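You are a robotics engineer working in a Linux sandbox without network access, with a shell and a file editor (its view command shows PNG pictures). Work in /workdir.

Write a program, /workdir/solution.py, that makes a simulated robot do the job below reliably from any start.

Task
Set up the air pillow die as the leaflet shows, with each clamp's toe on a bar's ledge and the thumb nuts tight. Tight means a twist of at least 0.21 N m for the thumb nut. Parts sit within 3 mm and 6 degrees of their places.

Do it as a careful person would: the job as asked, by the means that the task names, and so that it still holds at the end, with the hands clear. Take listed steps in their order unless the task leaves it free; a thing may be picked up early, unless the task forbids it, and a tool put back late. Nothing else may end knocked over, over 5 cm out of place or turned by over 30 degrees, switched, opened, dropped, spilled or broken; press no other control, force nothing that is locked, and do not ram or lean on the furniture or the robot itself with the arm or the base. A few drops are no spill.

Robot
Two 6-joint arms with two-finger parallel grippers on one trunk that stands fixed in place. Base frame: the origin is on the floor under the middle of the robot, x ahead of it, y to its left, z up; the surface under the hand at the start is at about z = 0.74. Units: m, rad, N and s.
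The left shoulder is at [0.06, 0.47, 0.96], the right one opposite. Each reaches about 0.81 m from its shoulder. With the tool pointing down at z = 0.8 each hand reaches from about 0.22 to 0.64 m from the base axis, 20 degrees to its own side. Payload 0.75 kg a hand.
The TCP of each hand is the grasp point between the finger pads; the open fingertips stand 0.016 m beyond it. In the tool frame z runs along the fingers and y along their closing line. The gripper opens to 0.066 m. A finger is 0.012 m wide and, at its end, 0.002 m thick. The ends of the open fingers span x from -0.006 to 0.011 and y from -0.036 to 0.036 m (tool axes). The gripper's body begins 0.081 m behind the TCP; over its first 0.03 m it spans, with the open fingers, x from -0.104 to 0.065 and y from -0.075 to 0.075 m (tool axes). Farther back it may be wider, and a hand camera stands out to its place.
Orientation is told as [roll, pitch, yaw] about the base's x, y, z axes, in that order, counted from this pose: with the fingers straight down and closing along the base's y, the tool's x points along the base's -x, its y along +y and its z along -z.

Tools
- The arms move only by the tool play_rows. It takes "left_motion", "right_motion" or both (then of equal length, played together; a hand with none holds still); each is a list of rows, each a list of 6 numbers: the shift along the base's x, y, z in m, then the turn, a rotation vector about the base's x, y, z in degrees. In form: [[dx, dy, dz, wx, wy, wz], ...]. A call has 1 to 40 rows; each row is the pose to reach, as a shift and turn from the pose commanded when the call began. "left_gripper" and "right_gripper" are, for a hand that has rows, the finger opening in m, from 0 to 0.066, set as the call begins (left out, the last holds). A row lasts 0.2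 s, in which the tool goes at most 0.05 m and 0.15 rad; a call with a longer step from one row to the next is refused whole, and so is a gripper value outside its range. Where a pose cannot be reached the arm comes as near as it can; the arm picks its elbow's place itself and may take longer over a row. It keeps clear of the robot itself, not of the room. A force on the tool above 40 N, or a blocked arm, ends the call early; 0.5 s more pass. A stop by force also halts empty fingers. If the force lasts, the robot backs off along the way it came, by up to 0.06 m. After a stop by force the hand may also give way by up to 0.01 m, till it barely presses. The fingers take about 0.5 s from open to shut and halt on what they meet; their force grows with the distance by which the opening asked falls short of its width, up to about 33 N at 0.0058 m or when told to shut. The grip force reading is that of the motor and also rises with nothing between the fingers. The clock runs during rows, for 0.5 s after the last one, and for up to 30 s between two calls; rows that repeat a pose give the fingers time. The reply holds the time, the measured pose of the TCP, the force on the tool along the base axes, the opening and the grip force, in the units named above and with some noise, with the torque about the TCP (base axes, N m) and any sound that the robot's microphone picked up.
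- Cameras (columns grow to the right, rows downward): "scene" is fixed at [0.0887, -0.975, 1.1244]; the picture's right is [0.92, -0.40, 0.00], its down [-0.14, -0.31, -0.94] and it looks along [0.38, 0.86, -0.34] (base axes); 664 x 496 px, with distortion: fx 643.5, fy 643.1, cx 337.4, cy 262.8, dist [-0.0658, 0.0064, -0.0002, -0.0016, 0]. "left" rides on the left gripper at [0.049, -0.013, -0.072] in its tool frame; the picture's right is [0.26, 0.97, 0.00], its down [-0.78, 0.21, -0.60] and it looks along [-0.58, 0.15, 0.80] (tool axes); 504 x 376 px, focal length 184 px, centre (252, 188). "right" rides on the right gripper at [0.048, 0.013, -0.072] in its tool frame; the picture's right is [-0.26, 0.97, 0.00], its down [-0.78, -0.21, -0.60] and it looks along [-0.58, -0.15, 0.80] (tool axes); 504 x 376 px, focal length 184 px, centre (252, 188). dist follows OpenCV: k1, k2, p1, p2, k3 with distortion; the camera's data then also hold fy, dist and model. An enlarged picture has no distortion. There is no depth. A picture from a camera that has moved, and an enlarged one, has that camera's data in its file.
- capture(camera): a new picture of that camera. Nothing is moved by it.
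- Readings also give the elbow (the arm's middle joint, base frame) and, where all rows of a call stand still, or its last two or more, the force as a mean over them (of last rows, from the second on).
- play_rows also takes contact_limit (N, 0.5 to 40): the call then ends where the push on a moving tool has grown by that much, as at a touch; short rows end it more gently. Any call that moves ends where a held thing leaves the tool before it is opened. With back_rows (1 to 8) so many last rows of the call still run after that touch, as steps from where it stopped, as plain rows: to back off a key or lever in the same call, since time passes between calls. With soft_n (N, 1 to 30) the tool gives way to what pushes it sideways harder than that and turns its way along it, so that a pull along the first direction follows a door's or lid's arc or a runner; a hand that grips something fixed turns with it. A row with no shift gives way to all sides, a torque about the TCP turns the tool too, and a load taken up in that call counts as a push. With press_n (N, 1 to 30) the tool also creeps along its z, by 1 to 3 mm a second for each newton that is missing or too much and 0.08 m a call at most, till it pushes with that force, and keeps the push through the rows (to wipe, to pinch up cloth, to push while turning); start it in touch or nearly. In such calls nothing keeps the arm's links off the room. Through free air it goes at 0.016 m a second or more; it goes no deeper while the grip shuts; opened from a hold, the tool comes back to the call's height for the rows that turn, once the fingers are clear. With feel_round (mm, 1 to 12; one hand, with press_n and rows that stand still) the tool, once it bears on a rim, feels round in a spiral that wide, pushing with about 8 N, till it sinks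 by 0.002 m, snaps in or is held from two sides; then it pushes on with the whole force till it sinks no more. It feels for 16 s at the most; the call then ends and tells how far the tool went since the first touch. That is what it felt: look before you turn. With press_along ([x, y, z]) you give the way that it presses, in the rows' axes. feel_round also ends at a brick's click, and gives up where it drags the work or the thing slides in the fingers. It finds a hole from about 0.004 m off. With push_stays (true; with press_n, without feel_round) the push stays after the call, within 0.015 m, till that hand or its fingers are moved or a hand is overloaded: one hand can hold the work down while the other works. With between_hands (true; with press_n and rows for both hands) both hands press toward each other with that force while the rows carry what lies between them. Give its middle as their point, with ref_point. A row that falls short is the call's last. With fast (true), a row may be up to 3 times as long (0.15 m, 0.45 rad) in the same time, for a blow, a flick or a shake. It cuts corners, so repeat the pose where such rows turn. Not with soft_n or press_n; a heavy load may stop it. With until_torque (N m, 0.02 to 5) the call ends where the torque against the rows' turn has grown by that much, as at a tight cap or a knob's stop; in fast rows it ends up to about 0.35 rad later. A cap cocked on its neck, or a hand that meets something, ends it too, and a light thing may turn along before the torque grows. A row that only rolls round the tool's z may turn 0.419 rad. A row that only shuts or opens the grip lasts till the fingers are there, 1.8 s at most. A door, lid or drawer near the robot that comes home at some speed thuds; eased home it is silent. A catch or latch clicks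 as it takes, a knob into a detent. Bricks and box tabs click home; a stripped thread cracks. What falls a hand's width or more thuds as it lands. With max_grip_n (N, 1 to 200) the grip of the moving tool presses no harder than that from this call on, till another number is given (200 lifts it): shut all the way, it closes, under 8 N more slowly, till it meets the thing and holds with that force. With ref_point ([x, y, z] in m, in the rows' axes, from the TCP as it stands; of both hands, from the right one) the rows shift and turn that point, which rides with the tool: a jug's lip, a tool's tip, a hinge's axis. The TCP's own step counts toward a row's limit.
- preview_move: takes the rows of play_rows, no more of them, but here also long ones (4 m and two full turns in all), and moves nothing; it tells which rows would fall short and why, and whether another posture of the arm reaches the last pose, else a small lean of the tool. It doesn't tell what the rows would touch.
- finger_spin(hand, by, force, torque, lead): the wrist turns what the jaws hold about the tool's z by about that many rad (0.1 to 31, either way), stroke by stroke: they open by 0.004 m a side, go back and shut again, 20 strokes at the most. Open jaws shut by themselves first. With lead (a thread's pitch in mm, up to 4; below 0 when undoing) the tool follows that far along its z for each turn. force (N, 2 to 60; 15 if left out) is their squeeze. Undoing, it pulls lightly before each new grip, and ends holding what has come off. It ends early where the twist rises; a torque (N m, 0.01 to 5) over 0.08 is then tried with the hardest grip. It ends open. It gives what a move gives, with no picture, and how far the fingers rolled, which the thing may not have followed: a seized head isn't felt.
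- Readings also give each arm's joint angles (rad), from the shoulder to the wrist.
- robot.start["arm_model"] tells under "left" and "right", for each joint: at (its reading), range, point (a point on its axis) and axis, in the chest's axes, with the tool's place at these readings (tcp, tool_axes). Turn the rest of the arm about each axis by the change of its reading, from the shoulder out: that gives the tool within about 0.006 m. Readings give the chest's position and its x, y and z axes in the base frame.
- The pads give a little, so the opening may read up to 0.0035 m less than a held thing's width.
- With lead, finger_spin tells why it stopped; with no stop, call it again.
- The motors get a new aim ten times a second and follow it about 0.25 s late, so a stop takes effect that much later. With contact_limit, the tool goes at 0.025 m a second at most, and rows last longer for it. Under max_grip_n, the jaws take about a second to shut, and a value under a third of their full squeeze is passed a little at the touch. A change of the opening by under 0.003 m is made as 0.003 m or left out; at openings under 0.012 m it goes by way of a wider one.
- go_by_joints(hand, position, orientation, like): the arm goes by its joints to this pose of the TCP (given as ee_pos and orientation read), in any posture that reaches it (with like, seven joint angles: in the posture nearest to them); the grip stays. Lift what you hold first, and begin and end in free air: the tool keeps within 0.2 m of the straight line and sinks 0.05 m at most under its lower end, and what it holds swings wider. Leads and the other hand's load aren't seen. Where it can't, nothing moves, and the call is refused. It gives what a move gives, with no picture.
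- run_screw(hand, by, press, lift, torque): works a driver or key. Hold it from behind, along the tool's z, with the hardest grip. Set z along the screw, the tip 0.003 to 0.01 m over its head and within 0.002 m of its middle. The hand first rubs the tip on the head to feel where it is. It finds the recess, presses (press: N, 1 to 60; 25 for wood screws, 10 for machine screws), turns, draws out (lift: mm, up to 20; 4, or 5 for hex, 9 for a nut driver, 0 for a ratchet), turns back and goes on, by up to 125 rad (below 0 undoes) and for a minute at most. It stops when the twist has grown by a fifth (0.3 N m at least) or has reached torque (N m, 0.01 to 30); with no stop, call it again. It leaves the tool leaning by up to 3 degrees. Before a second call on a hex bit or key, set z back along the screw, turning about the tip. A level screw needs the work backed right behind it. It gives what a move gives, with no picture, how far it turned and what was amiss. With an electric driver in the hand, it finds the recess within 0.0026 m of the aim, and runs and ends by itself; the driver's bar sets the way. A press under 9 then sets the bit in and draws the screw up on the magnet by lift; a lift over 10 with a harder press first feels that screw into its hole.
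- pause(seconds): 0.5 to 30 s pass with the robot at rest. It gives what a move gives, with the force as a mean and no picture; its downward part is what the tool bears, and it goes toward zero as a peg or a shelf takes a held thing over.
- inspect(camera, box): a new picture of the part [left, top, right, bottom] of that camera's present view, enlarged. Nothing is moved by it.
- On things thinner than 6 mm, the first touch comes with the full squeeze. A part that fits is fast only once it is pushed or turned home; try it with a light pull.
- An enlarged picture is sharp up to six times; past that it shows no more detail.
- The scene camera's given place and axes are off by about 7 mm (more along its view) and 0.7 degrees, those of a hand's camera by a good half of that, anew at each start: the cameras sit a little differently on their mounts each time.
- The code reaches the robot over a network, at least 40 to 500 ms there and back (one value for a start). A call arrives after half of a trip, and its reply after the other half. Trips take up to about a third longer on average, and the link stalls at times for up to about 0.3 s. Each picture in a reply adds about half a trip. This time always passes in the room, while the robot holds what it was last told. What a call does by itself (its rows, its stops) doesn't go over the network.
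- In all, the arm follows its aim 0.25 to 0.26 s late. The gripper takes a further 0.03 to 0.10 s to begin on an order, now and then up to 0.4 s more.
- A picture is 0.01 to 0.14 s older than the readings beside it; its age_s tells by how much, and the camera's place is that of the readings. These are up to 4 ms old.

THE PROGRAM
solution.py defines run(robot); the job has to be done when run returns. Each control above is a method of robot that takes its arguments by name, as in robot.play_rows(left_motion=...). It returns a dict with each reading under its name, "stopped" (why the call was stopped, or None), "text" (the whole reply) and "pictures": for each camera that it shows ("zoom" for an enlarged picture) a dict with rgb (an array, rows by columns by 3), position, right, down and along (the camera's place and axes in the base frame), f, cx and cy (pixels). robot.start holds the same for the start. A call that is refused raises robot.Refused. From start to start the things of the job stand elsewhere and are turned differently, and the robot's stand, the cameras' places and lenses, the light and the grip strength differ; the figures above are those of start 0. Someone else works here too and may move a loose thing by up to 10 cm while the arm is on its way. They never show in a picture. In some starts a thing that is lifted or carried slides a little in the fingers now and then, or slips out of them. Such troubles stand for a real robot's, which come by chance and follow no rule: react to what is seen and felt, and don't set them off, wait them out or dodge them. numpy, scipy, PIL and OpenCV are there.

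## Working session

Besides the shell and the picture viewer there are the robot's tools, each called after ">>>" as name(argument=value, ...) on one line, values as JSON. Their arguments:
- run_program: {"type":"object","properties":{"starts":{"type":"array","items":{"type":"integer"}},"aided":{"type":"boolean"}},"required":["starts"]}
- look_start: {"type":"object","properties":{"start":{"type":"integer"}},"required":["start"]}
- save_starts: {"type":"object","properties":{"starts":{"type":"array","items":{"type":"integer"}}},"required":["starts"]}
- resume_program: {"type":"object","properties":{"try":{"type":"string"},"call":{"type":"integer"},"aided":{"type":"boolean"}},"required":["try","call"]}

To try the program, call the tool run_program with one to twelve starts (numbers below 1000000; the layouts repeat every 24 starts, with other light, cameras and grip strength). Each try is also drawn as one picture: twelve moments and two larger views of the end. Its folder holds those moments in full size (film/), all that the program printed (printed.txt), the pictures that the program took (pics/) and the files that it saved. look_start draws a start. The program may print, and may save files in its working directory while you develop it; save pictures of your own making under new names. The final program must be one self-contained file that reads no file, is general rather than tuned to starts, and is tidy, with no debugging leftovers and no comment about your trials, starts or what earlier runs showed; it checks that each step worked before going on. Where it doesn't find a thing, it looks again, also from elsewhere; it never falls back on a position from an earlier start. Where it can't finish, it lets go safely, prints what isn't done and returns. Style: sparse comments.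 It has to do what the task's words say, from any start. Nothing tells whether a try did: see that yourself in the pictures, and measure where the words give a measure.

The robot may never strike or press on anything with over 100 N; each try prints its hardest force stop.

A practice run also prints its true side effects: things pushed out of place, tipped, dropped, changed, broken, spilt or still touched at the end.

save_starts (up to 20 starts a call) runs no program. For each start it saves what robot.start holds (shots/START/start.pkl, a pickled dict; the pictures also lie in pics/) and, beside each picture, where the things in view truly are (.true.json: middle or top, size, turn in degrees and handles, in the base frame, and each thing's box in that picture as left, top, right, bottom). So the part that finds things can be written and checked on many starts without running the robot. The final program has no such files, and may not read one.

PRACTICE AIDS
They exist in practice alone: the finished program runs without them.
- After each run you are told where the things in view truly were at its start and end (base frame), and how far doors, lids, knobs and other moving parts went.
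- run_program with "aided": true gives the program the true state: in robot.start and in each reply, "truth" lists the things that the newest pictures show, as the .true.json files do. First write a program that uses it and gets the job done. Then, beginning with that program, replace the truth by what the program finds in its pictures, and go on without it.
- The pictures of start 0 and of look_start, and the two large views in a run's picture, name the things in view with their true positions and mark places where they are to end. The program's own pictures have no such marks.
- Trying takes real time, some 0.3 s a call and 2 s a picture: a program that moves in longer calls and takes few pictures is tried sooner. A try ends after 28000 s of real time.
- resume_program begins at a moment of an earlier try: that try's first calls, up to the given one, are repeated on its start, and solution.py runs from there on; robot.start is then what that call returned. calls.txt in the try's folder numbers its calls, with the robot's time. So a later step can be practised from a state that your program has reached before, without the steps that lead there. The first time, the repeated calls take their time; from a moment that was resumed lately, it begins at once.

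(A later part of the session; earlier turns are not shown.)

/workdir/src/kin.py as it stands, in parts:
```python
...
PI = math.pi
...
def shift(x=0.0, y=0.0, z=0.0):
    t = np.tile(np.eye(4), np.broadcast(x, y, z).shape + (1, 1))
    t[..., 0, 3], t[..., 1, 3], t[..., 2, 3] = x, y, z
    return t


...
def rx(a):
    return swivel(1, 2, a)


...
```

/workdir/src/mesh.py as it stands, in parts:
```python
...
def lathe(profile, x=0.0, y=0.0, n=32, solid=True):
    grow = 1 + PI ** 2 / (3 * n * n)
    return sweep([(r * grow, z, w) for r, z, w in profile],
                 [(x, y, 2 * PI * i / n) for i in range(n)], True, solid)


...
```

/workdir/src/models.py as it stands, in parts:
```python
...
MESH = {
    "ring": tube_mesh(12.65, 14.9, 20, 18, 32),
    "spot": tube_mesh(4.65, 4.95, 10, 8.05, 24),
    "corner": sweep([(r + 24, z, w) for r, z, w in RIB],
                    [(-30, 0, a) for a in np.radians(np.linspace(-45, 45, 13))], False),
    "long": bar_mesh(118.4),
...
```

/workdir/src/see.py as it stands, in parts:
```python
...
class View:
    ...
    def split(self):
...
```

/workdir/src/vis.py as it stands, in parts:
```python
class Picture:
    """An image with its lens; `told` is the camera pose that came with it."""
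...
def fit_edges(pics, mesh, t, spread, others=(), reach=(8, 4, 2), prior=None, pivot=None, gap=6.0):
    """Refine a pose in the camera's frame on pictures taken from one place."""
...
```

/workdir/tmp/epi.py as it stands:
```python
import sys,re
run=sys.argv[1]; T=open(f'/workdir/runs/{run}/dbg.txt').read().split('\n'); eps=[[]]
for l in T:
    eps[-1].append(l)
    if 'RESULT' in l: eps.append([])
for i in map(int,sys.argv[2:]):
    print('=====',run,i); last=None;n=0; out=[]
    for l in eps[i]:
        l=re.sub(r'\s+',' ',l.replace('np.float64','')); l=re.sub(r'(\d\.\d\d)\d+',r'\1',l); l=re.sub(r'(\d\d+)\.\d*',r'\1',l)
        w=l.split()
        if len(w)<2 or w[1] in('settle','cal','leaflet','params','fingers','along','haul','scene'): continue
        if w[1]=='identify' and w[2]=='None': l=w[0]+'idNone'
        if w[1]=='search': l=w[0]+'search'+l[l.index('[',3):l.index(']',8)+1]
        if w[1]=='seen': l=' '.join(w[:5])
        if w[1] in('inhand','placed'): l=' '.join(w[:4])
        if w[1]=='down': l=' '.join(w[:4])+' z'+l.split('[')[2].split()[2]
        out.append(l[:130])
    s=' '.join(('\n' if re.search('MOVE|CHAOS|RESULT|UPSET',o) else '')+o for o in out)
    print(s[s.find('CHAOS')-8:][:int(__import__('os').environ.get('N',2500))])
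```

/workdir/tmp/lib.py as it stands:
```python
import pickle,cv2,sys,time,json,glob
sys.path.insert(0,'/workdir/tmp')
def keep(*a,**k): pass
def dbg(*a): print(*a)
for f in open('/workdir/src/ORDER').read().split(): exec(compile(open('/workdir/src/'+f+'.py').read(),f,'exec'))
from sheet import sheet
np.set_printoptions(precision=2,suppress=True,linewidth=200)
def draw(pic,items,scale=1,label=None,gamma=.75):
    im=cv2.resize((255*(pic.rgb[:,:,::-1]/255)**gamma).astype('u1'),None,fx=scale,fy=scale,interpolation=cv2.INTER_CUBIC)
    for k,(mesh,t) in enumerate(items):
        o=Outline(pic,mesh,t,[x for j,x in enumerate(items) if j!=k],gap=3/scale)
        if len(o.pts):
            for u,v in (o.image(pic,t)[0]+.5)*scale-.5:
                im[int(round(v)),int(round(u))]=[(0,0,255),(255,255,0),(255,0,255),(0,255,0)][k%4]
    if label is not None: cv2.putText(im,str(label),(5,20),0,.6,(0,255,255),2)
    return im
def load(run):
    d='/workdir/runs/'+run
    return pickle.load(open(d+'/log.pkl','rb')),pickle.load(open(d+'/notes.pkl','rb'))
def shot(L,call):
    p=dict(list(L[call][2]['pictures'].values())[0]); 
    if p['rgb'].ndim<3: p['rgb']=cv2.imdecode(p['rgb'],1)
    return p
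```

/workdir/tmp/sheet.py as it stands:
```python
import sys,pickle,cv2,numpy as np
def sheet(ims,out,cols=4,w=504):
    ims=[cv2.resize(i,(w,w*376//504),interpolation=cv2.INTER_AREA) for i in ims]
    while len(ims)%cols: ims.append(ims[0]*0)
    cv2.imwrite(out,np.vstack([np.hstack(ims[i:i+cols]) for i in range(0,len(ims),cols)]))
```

```bash
cd /workdir && cat > tmp/zz.py <<'E'
exec(open('/workdir/tmp/lib.py').read())
ims=[]; D={}
for a in sys.argv[1:]:
    if '_' in a: L,N=D.setdefault(a,None) or load(a); r=a.split('start')[1]; continue
    raw=a.endswith('r'); c=int(a.rstrip('r'))
    items=[(MESH[n['kind']],n['t']) for n in N if n['call']==c and n['tag']=='fit'][-1:]
    ims.append(draw(Picture(shot(L,c)),[] if raw else items,1,f'{r}:{c}'))
sheet(ims,'tmp/a.png',cols=4 if len(ims)<13 else 6,w=504 if len(ims)<13 else 336)
E
python tmp/zz.py 026_start50 594r 594 597 599 575r 584 587 626r 026_start58 680 725 768r 768 2>&1 | tail -3 || true; python - <<'E'
import pickle
L=pickle.load(open('/workdir/runs/026_start50/log.pkl','rb'))
print([(i,L[i][0]) for i in range(584,600)])
E
```

```text
                            ~~~~^^^^^
  File "<string>", line 21, in shot
IndexError: list index out of range
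[(584, 'inspect'), (585, 'play_rows'), (586, 'capture'), (587, 'inspect'), (588, 'play_rows'), (589, 'play_rows'), (590, 'play_rows'), (591, 'play_rows'), (592, 'play_rows'), (593, 'capture'), (594, 'inspect'), (595, 'play_rows'), (596, 'capture'), (597, 'inspect'), (598, 'play_rows'), (599, 'inspect')]
```

```bash
cd /workdir && python tmp/zz.py 026_start50 594r 594 597 599 575r 584 587 537r 026_start58 680 725 768r 768 2>&1 | tail -3
```

```text
(no output)
```

View /workdir/tmp/a.png

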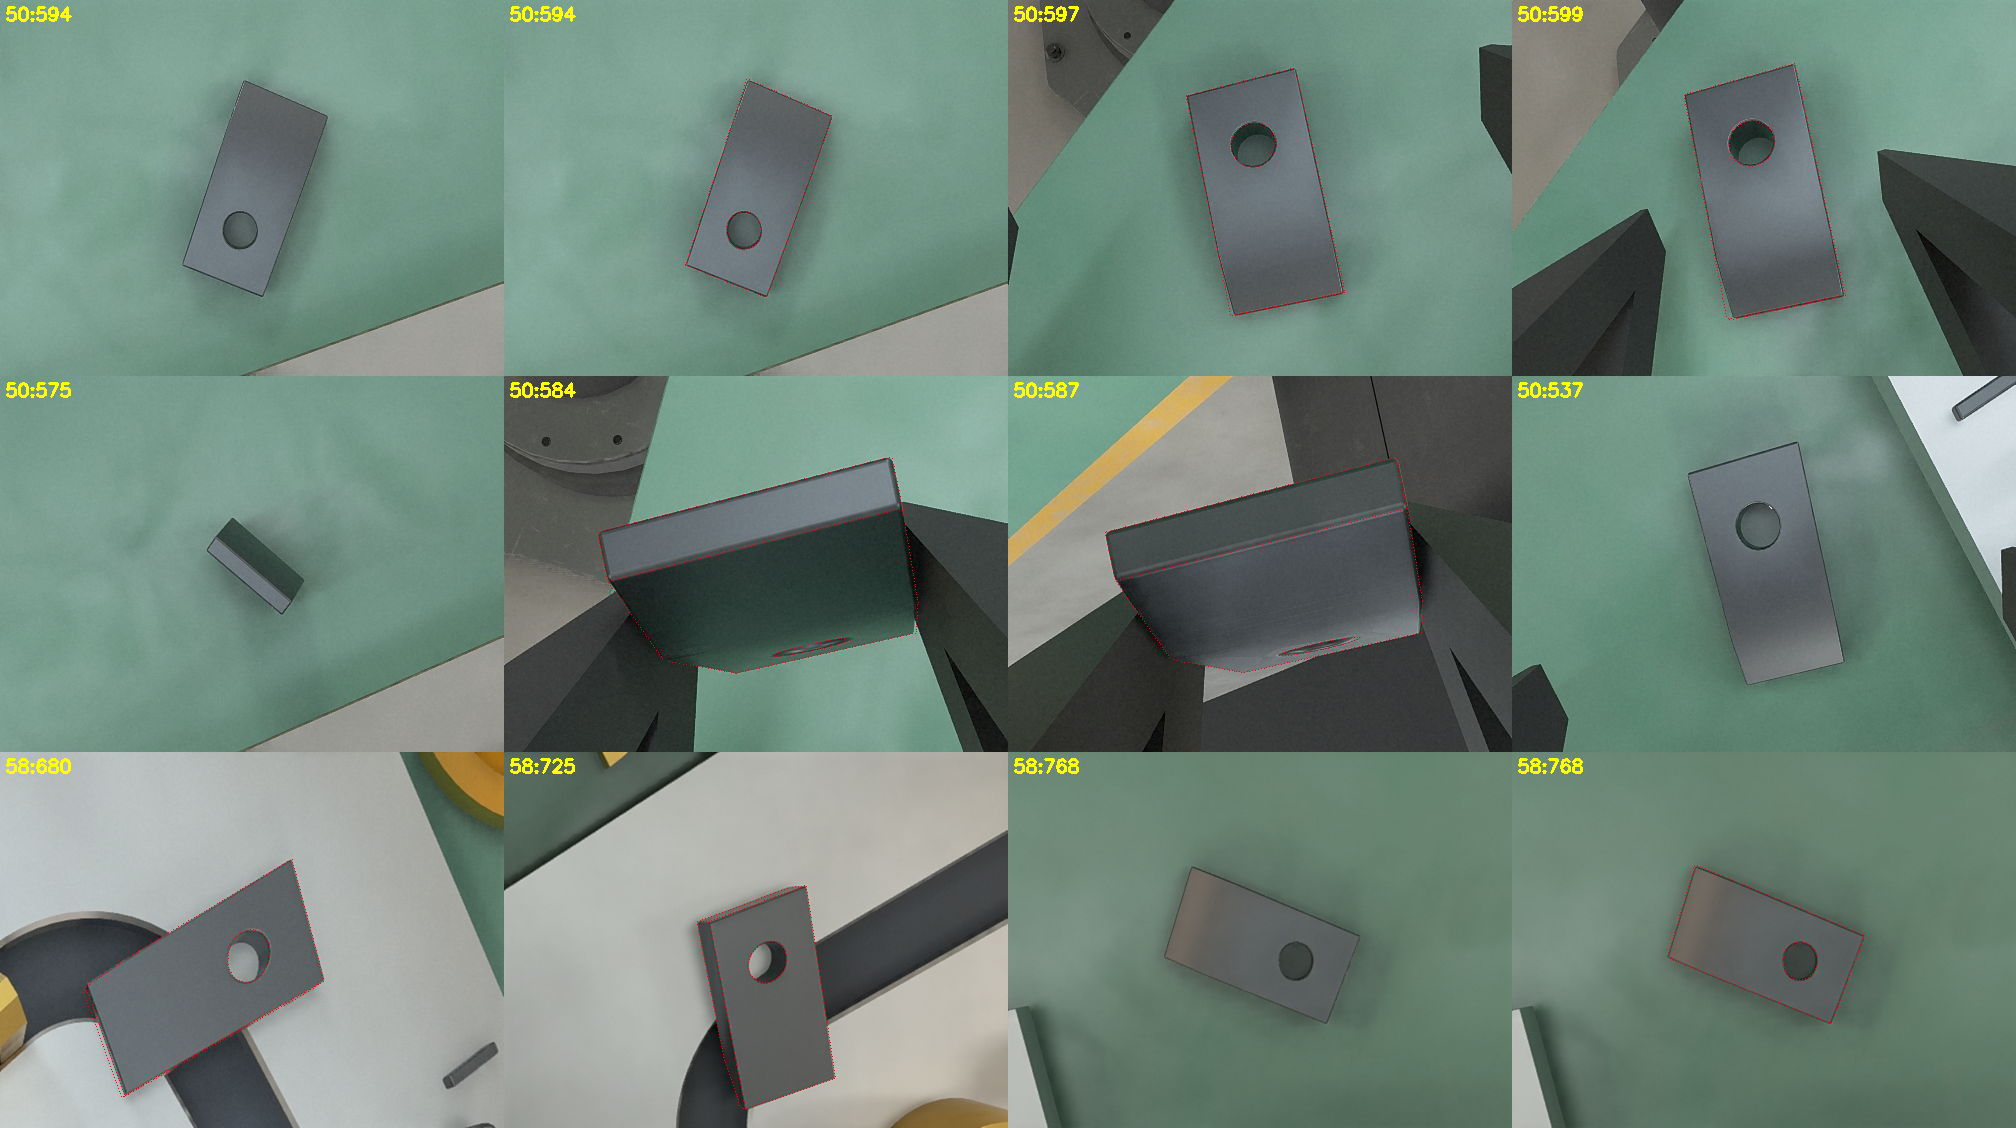

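```bash
cd /workdir && N=1100 python tmp/epi.py 026_start51 9; N=1300 python tmp/epi.py 026_start58 9; N=900 python tmp/epi.py 026_start52 9;  N=900 python tmp/epi.py 026_start53 8 9; N=900 python tmp/epi.py 026_start55 8 9; N=700 python tmp/epi.py 026_start56 9
```

```text
===== 026_start51 9
 
[865] CHAOS nut [ -45 -319 48] [-0.1 0. 1. ] 
[867] UPSET the load has gone [872] identify ('nut', False) [-105 -319 -12] [-0.05 -0. 1. ] 1.68 1.46 [873]idNone [873]search[ -39 -319 7. ] 
[873] MOVE nut ('right', False, (3.1), 7, 0.02, 0) [-105 -319 -12] [ 0. 132 10] 1442 [876] seen 0.64 179 0.84 [878] seen 0.3 200 0.77 [882] identify ('nut', False) [-104 -319 -11] [ 0.01 -0.01 1. ] -0.37 1.67 [882]search[-104 -319 -11] 
[882] MOVE nut ('right', False, (2.8), 1, 0.02, 6) [-104 -319 -11] [ 0. 132 10] 1457 [885] seen 0.48 171 0.88 [887] seen 0.39 202 0.82 [891] identify ('nut', False) [-104 -319 -11] [ 0. -0.02 1. ] 0.82 1.68 [891]search[-103 -319 -13] 
[891] MOVE nut ('right', False, (2.8), 9, 0.02, 90) [-104 -319 -11] [ 0. 132 10] 1469 [894] seen 0.61 176 0.84 [898] seen 0.62 200 0.77 [901] closed 26 27 [903] inhand 0.6 0.6 [903] PUT False 2.55 (array([-172, 32, -16]), array([0., 0., 1.])) [906] inhand 0.52 0.52 
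[910] MOVE nut ('left', True, (1.2), 18, 0.02, -120) [-172 32 -9.] [ 0. 132 10] 1502 [914] seen 0.49 176 0.79 [917] seen 0.48 197 0.69 [920] closed 26 27 [922] inhand 0.56
===== 026_start58 9
 
[973] CHAOS nut [ -63 -149 51] [0.5 0.01 0.87] 
[975] UPSET the load has gone [979]search[ -69 -151 7. ] [982] identify ('nut', False) [ -29 -144 8.57] [0.1 0.02 0.99] -0.41 1.3 [982]search[-150 -140 -16] [987] placed 0.82 0.78 
[987] MOVE nut ('right', False, (2.2), 15, 0.02, 48) [ -29 -144 8.57] [ 0. 132 10] 1659 [990] seen 0.53 187 0.91 [992] seen 0.48 202 0.83 [994] closed 27 27 [996] inhand 0.46 0.45 [996] PUT False 2.02 (array([-172, 0., -16]), array([0., 0., 1.])) [999] inhand 0.45 0.5 
[1003] MOVE nut ('left', True, (0.7), 0, 0.02, -120) [-172 0. -9.] [ 0. 132 10] 1687 [1007] seen 0.55 173 0.86 [1009] seen 0.46 209 0.82 [1011] closed 27 27 [1013] inhand 0.38 0.4 [1013] PUT False 1.77 (array([-172, 224, -16]), array([0., 0., 1.])) [1016] inhand 0.35 0.34 
[1020] MOVE nut ('left', True, (0.5), 0, 0.02, 0) [-172 224 -9.] [ 0. 132 10] 1719 [1023] seen 0.55 175 0.86 [1026] seen 0.51 204 0.82 [1028] closed 27 27 [1030] inhand 0.35 0.36 [1030] PUT False 1.77 (array([-172, 224, -16]), array([0., 0., 1.])) [1033] inhand 0.43 0.47 
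[1037] MOVE nut ('left', True, (0.5), 0, 0.02, 0) [-172 224 -9.] [ 0. 132 10] 1744 [1040] seen 0.55 178 0.86 [1042] seen 0.52 205 0.82 [1044] closed 27 27 [1046] inhand 0.34 0.35 [1046] PUT False 1.77 (array([-172, 224, -16]), array([0., 0., 1.])) [104
===== 026_start52 9
 
[834] CHAOS nut [ 98 -115 48] [-0.17 -0.01 0.99] 
[836] UPSET the load has gone [841]idNone [841]search[ 100 -113 7. ] [844]idNone [845] identify ('nut', True) [ 62 -137 6.38] [0. 0.01 1. ] 0.0 1.2 [845]search[63 28 -6. ] 
[845] MOVE nut ('right', True, (2.2), 18, 0.02, 66) [ 62 -137 6.38] [ 0. 132 10] 1363 [848] seen 0.53 190 0.96 [850] seen 0.49 203 0.99 [852] closed 26 27 
[853] UPSET stopped in row 8 (right hand): the held thing left the tool; the commanded pose is now the measured one [859]idNone [859]search[ 61 -140 7. ] [862]idNone [863] identify ('nut', False) [ 68 -139 8.2 ] [ 0.01 0.05 -1. ] 0.34 1.39 [863]search[63 32 -6. ] 
[863] MOVE nut ('right', False, (8.7), 39, 0.02, 100) [ 68 -139 8.2 ] [ 0. 132 10] 1389 [865] gone nut [ 68 -139 8.2 ] 0.2 [866]idNone [868]search[ 68 -139 8.2 ] [871]idNone [871]search[ 10 -220 -16] [874]idNone [875] identify ('nut', False) [ 67 -140 10
===== 026_start53 8
 
[853] CHAOS nut [-2.22 37 43] [0.49 0. 0.87] 
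[855] UPSET the load has gone [861] identify ('clamp', True) [-85 271 -11] [-0. 0. 1.] -119 1.7 [862]idNone [862]search[-12 30 7. ] [864]search[ 50 20 -16] [866] gone spot [-158 -190 -3.21] 0.06 [866]search[ 50 100 -16] [869]idNone [869]search[-110 -60 -16] [872] identify ('nut', False) [-131 118 -3.51] [-1. 0.02 0.03] 33 1.16 [873]idNone [873]search[-132 148 -6. ] [875] gone nut [-131 118 -3.51] 0.21 [875]search[130 20 -16] [877]search[-229 187 -6. ] [881] identify ('spot', True) [-161 -192 -3.02] [-0. -0. 1.] -0.0 1.43 [882]idNone [882]search[-163 -194 -6. ] [885]search[-133 107 -6. ] [888]search[-110 -140 -16] [890]search[ 178 -215 -6. ] [892]search[ 275 -148 -6. ] [895]search[-35 446 -6. ] [897]search[250 300 -16] [900]search[-110 -380 -16] [903]search[290 380 -16] [906]search[ -76 -546 -6. ] [909]search[-30 580 -16] [912]search[ 250 -5
===== 026_start53 9

[1021] CHAOS nut [ -23 -304 51] [-0.56 -0.01 0.83] 
[1023] UPSET the load has gone [1028] identify ('nut', True) [ -70 -325 -8.94] [-0. -0. 1.] -0.0 1.74 [1029]idNone [1029]search[ -12 -298 7. ] [1031]search[ -70 -220 -16] [1033]search[ 90 -260 -16] [1035]search[-228 -335 -6. ] [1037]search[ -70 -140 -16] [1039]search[ 170 -260 -16] [1041]search[-159 -550 -6. ] [1043]search[ 10 -540 -16] [1045]search[ 50 -60 -16] [1048]search[-30 60 -16] [1050]search[170 20 -16] [1053]search[-150 -660 -16] [1056]search[ 10 100 -16] [1058]search[ 90 140 -16] [1060]search[-231 191 -6. ] [1063]search[ 290 -660 -16] [1066]search[250 420 -16] [1068]search[-30 580 -16] [1070]search[-190 620 -16] [1073]search[ -12 -298 7. ] [1076]idNone [1077]idNone [1077]search[ -70 -340 -16] [1079]search[ 10 -380 -16] [1081]search[ -70 -220 -16] [1084]idNone [1084]search[ 90 -260 -16] [1086]search[ -12 -419 -6. ] [1088] gone
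===== 026_start55 8
 
[904] CHAOS nut [ -37 -351 44] [-0.06 -0. 1. ] 
[906] UPSET the load has gone [911] identify ('nut', False) [ -76 -335 -12] [-0.18 0.07 0.98] 0.53 1.54 [911]search[ -34 -352 7. ] 
[911] MOVE nut ('right', True, (0.9), 1, 0.02, -18) [ -76 -335 -12] [-102 0. 10] 1628 [914] seen 0.53 172 0.9 
[914] MOVE nut ('right', True, (0.9), 7, 0.02, -42) [ -74 -336 -12] [-102 0. 10] 1635 [917] seen 0.62 172 0.93 [919] seen 0.52 212 0.9 [923] closed 26 27 [925] inhand 0.56 0.56 [925] PUT True 0.37 [ 0. 0. 5.2 0. 0. 593] [928] inhand 0.54 0.57 [932] down 0 0.5 z-0.93 [938] gone corner [-50 81 10] 0.19 [939] placed 0.26 0.23 [944] placed 0.08 0.3 [946]search[-102 -0.79 20] [949] identify ('corner', False) [-47 83 10] [ 0. -0. 1.] 125 1.77 [949]search[-59 73 -6. ] [952]search[-190 100 -16] [954]search[ 10 100 -16] [957]search[ -30 -140 -16] [959]search[130 -20 -16] [962]search[ 90 140 -16] [965]search[-
===== 026_start55 9

[1045] CHAOS nut [ 65 -204 47] [-0.35 0. 0.94] 
[1047] UPSET the load has gone [1052] identify ('nut', True) [ 70 -202 -8.94] [-0. -0. 1.] 0.0 1.81 [1052]search[ 73 -200 7. ] [1055]idNone [1055]search[ 130 -180 -16] [1058]idNone [1058]search[ -30 -220 -16] [1061]idNone [1061]search[ 130 -100 -16] [1063]search[ -26 -386 -6. ] [1065]search[ 10 -60 -16] [1068] identify ('nut', False) [-97 37 11 ] [-0.48 -0.49 -0.73] -125 1.17 [1069]idNone [1069]search[ 210 -100 -16] 
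[1069] MOVE nut ('left', False, (8.5), 16, 0.02, -34) [-97 37 11 ] [ 0. 132 10] 1959 [1072] gone nut [-97 37 11 ] 0.07 [1074]search[-97 37 11 ] [1076]search[-30 60 -16] [1079]search[ 10 -20 -16] [1081]search[-110 -100 -16] [1084]search[-190 140 -16] [1087]search[ 90 -20 -16] [1089]search[-231 80 -6. ] [1091]search[-232 -40 -6. ] [1093]search[130 100 -16] [1096]search[250 140 -16] [1098]search[-150 460 -16] [1101]search[-190 -3
===== 026_start56 9
 
[830] CHAOS nut [-125 11 49] [ 0.33 -0. 0.94] 
[832] UPSET the load has gone [838]idNone [839]idNone [839]search[-127 12 7. ] [842]idNone [842]search[-110 -60 -16] [845]idNone [845]search[-132 207 -6. ] [848]idNone [848]search[-94 224 -6. ] [851]idNone [851]search[-30 -60 -16] [854]search[-110 -140 -16] [857]search[-40 316 -6. ] [859]search[ 90 -20 -16] [863]idNone [863]search[ -70 -220 -16] [865] plate? 0.88 208 [ 1.94 0.75 2.09 3.16 -0.34 0.25] [866]idNone [866]search[ 90 -100 -16] [868]search[-232 -8.07 -6. ] [870]search[-233 -132 -6. ] [872]search[ 130 -140 -16] [874]search[ -83 -414 -6. ] [876]search[-197 -490 -6. ] [879]idNone [879]search[ 283 -300 -6. ] [883]idNone [883]search[290 3
```

```bash
cd /workdir && python tmp/zz.py 026_start50 829r 834 839 869r 877r 026_start51 882r 898 903 026_start58 982r 992 1013 1026r 026_start52 845r 850 863r 875r 026_start55 911r 919 939r 944r 026_start53 862r 872r 026_start59 772r 776r 2>&1 | tail -3
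```

```text
(no output)
```

View /workdir/tmp/a.png

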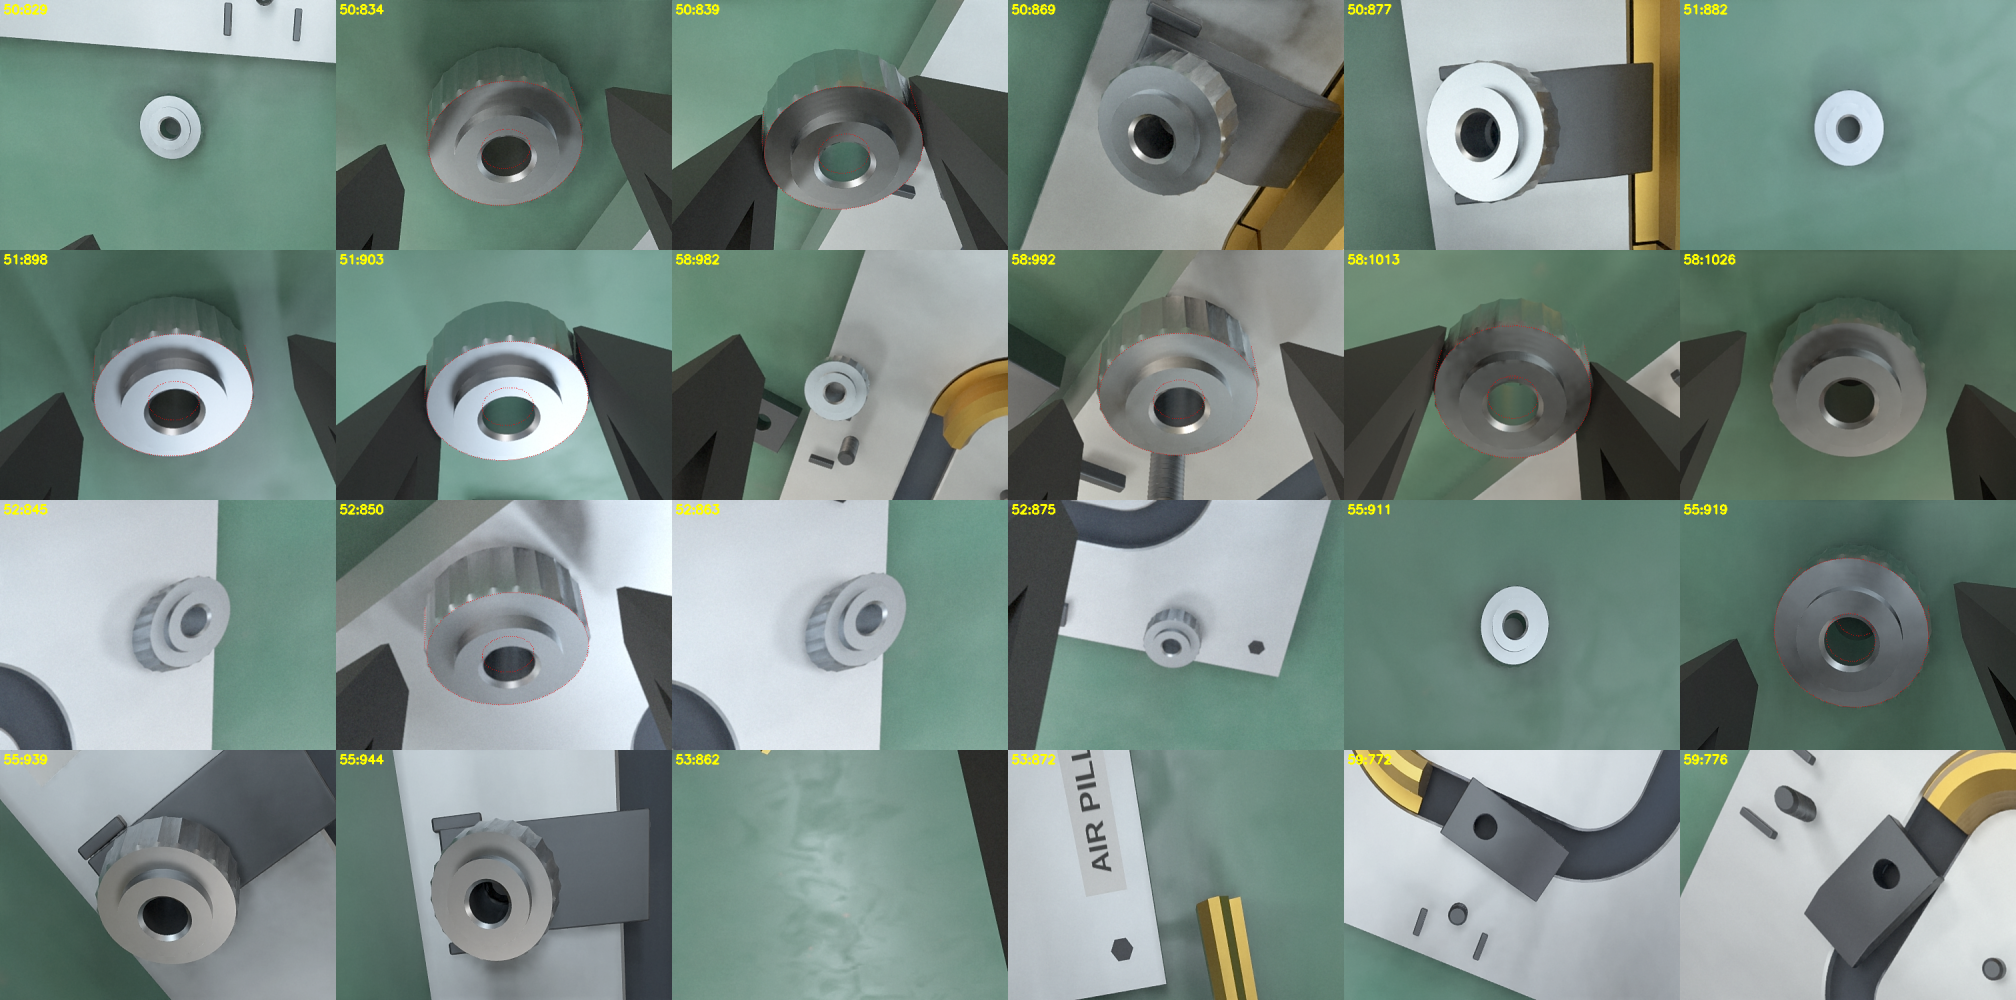

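```bash
cd /workdir && cat > tmp/t.py <<'E'
exec(open('/workdir/tmp/lib.py').read())
def nut(rc=8,hc=3,rim=13.45,ch=5.1,dep=.8):
    return lathe([(4.33,dep,1),(ch,0,.7),(rc,0,1),(rc,hc,.4),(rim,hc,1),(13.8,hc+.7,-1),(13.8,13.3,-1),(13.45,14,1),(4.33,14,1.5)])
data=[]
for r,cs in ((50,(834,839,852)),(51,(898,903,917)),(58,(992,1013,1026,1044)),(52,(850,)),(55,(919,925))):
    L,N=load(f'026_start{r}')
    for c in cs:
        t=[n['t'] for n in N if n['call']==c and n['tag']=='fit'][-1]; data.append((Picture(shot(L,c)),t@shift(z=.017)@rx(PI)))
def ev(**k):
    m=nut(**k); return [fit_edges([p],m,t,[.002,.002,.002,.03,.03,.001],reach=(24,12,6,3,3),gap=5) for p,t in data]
best=dict(rc=8,hc=3,rim=13.45,ch=5.1,dep=.8)
for it in range(2):
  for k,vals in dict(rc=np.arange(7.5,9.1,.15),hc=np.arange(2,4.6,.25),rim=(13.2,13.35,13.45,13.6),ch=np.arange(4.7,5.7,.15),dep=np.arange(.4,1.4,.2)).items():
    s=[np.mean([f.score for f in ev(**{**best,k:v})]) for v in vals]; best[k]=vals[np.argmax(s)]; print(k,np.round(vals,2),np.round(s,2))
print(best); F=ev(**best); print([round(f.score,2) for f in F])
sheet([draw(p,[(nut(**best),f.t)]) for (p,t),f in zip(data,F)][:8],'tmp/a.png')
E
python tmp/t.py | tail -9
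```

```text
Traceback (most recent call last):
  File "/workdir/tmp/t.py", line 8, in <module>
    t=[n['t'] for n in N if n['call']==c and n['tag']=='fit'][-1]; data.append((Picture(shot(L,c)),t@shift(z=.017)@rx(PI)))
      ~~~~~~~~~~~~~~~~~~~~~~~~~~~~~~~~~~~~~~~~~~~~~~~~~~~~~~~^^^^
IndexError: list index out of range
```

View /workdir/tmp/a.png

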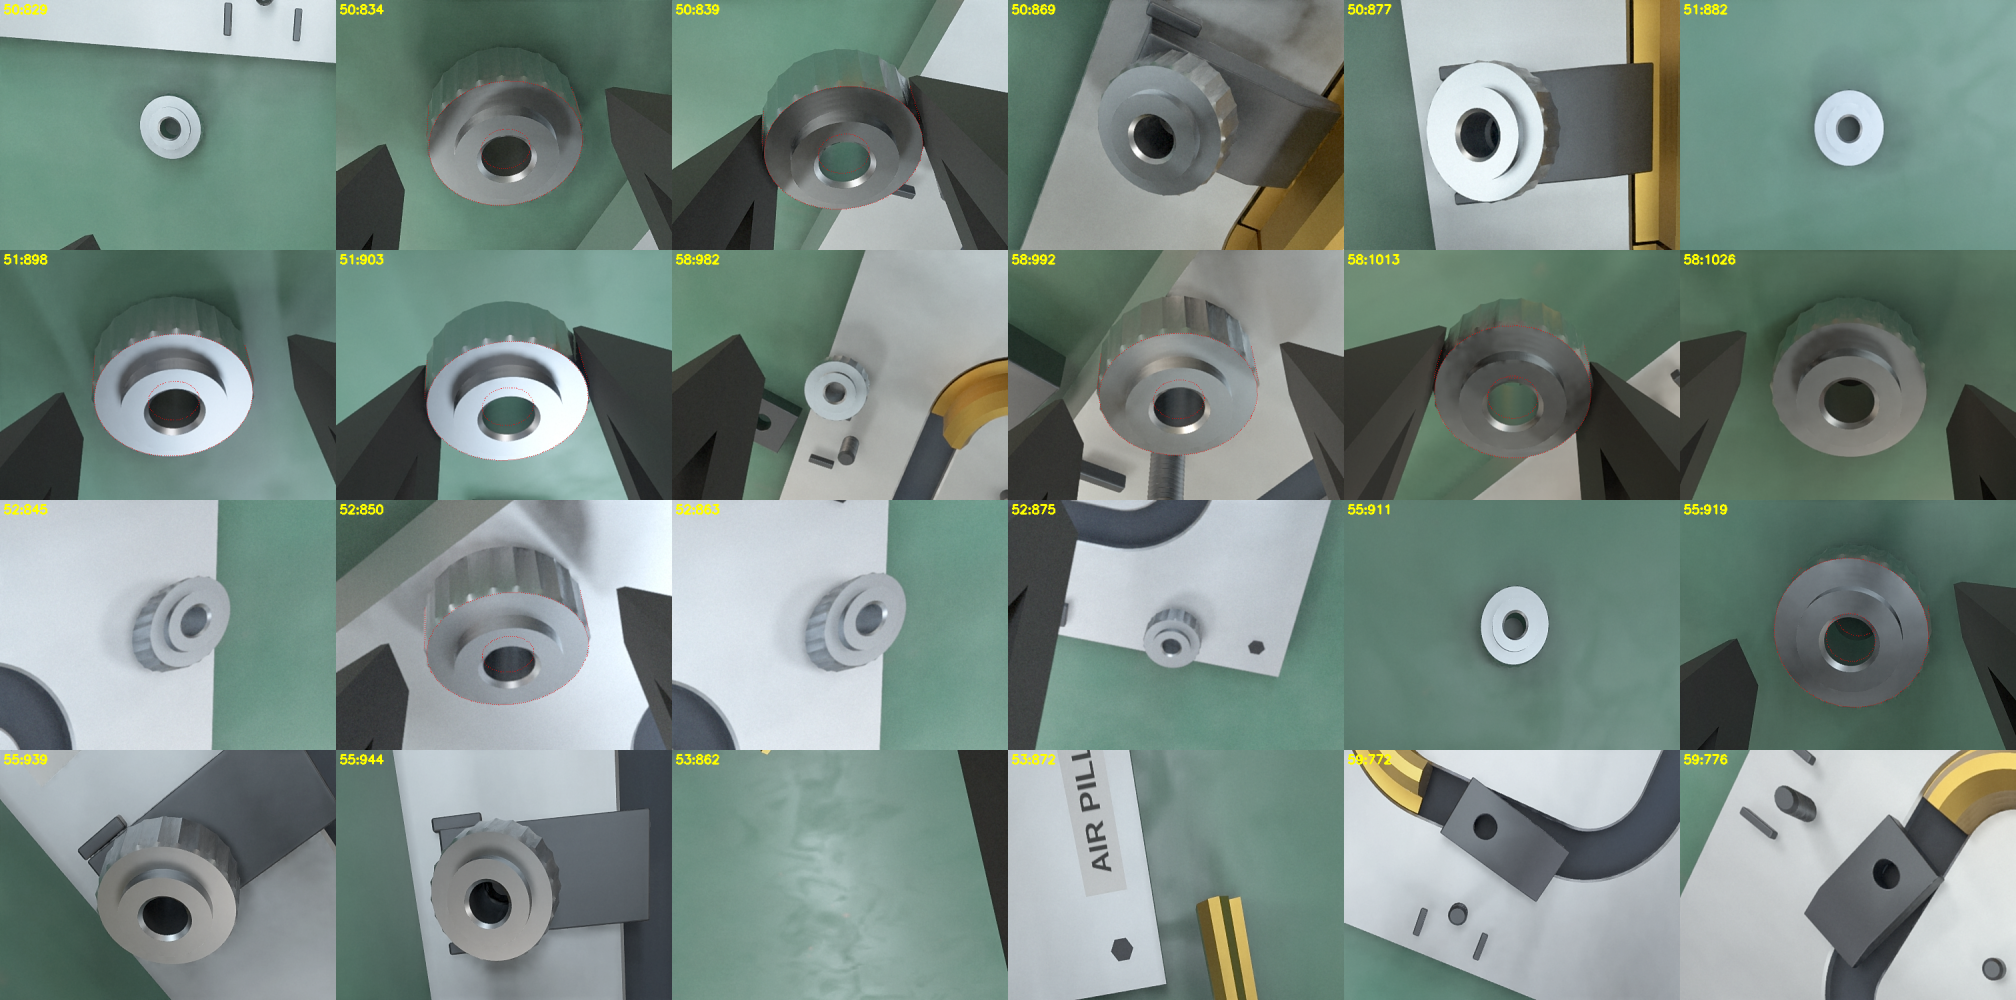

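```bash
cd /workdir && sed -i "s/        t=\[n\['t'\] for n in N if n\['call'\]==c and n\['tag'\]=='fit'\]\[-1\]; data.append((Picture(shot(L,c)),t@shift(z=.017)@rx(PI)))/        for t in [n['t'] for n in N if n['call']==c and n['tag']=='fit'][-1:]: data.append((Picture(shot(L,c)),t@shift(z=.017)@rx(PI)))/" tmp/t.py && python tmp/t.py | tail -7
```

```text
rc [7.5  7.65 7.8  7.95 8.1  8.25 8.4  8.55 8.7  8.85 9.  ] [0.55 0.54 0.54 0.54 0.54 0.53 0.53 0.52 0.49 0.58 0.66]
hc [2.   2.25 2.5  2.75 3.   3.25 3.5  3.75 4.   4.25 4.5 ] [0.36 0.39 0.44 0.57 0.66 0.56 0.43 0.4  0.37 0.35 0.32]
rim [13.2  13.35 13.45 13.6 ] [0.54 0.66 0.65 0.51]
ch [4.7  4.85 5.   5.15 5.3  5.45 5.6 ] [0.6  0.6  0.62 0.66 0.61 0.59 0.59]
dep [0.4 0.6 0.8 1.  1.2] [0.59 0.61 0.66 0.65 0.61]
{'rc': np.float64(9.000000000000004), 'hc': np.float64(3.0), 'rim': 13.35, 'ch': np.float64(5.150000000000001), 'dep': np.float64(0.8000000000000002)}
[np.float64(0.63), np.float64(0.72), np.float64(0.57), np.float64(0.71), np.float64(0.72), np.float64(0.63), np.float64(0.6), np.float64(0.62), np.float64(0.69), np.float64(0.61), np.float64(0.69), np.float64(0.74)]
```

```bash
cd /workdir && sed -i "s/best=dict(rc=8,/best=dict(rc=9,/; s/rc=np.arange(7.5,9.1,.15)/rc=np.arange(8.7,9.5,.1)/; s/rim=(13.2,13.35,13.45,13.6)/rim=(13.3,13.35,13.4,13.45,13.5)/" tmp/t.py && python tmp/t.py | tail -7 | cut -c1-200
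```

```text
rc [8.7 8.8 8.9 9.  9.1 9.2 9.3 9.4 9.5] [0.49 0.52 0.6  0.67 0.62 0.54 0.49 0.5  0.52]
hc [2.   2.25 2.5  2.75 3.   3.25 3.5  3.75 4.   4.25 4.5 ] [0.36 0.38 0.43 0.57 0.67 0.55 0.45 0.41 0.38 0.36 0.34]
rim [13.3  13.35 13.4  13.45 13.5 ] [0.64 0.66 0.67 0.65 0.61]
ch [4.7  4.85 5.   5.15 5.3  5.45 5.6 ] [0.61 0.61 0.62 0.67 0.62 0.6  0.59]
dep [0.4 0.6 0.8 1.  1.2] [0.59 0.63 0.67 0.65 0.61]
{'rc': np.float64(8.999999999999998), 'hc': np.float64(3.0), 'rim': 13.4, 'ch': np.float64(5.150000000000001), 'dep': np.float64(0.8000000000000002)}
[np.float64(0.64), np.float64(0.73), np.float64(0.57), np.float64(0.72), np.float64(0.73), np.float64(0.63), np.float64(0.6), np.float64(0.63), np.float64(0.69), np.float64(0.61), np.float64(0.69), np
```

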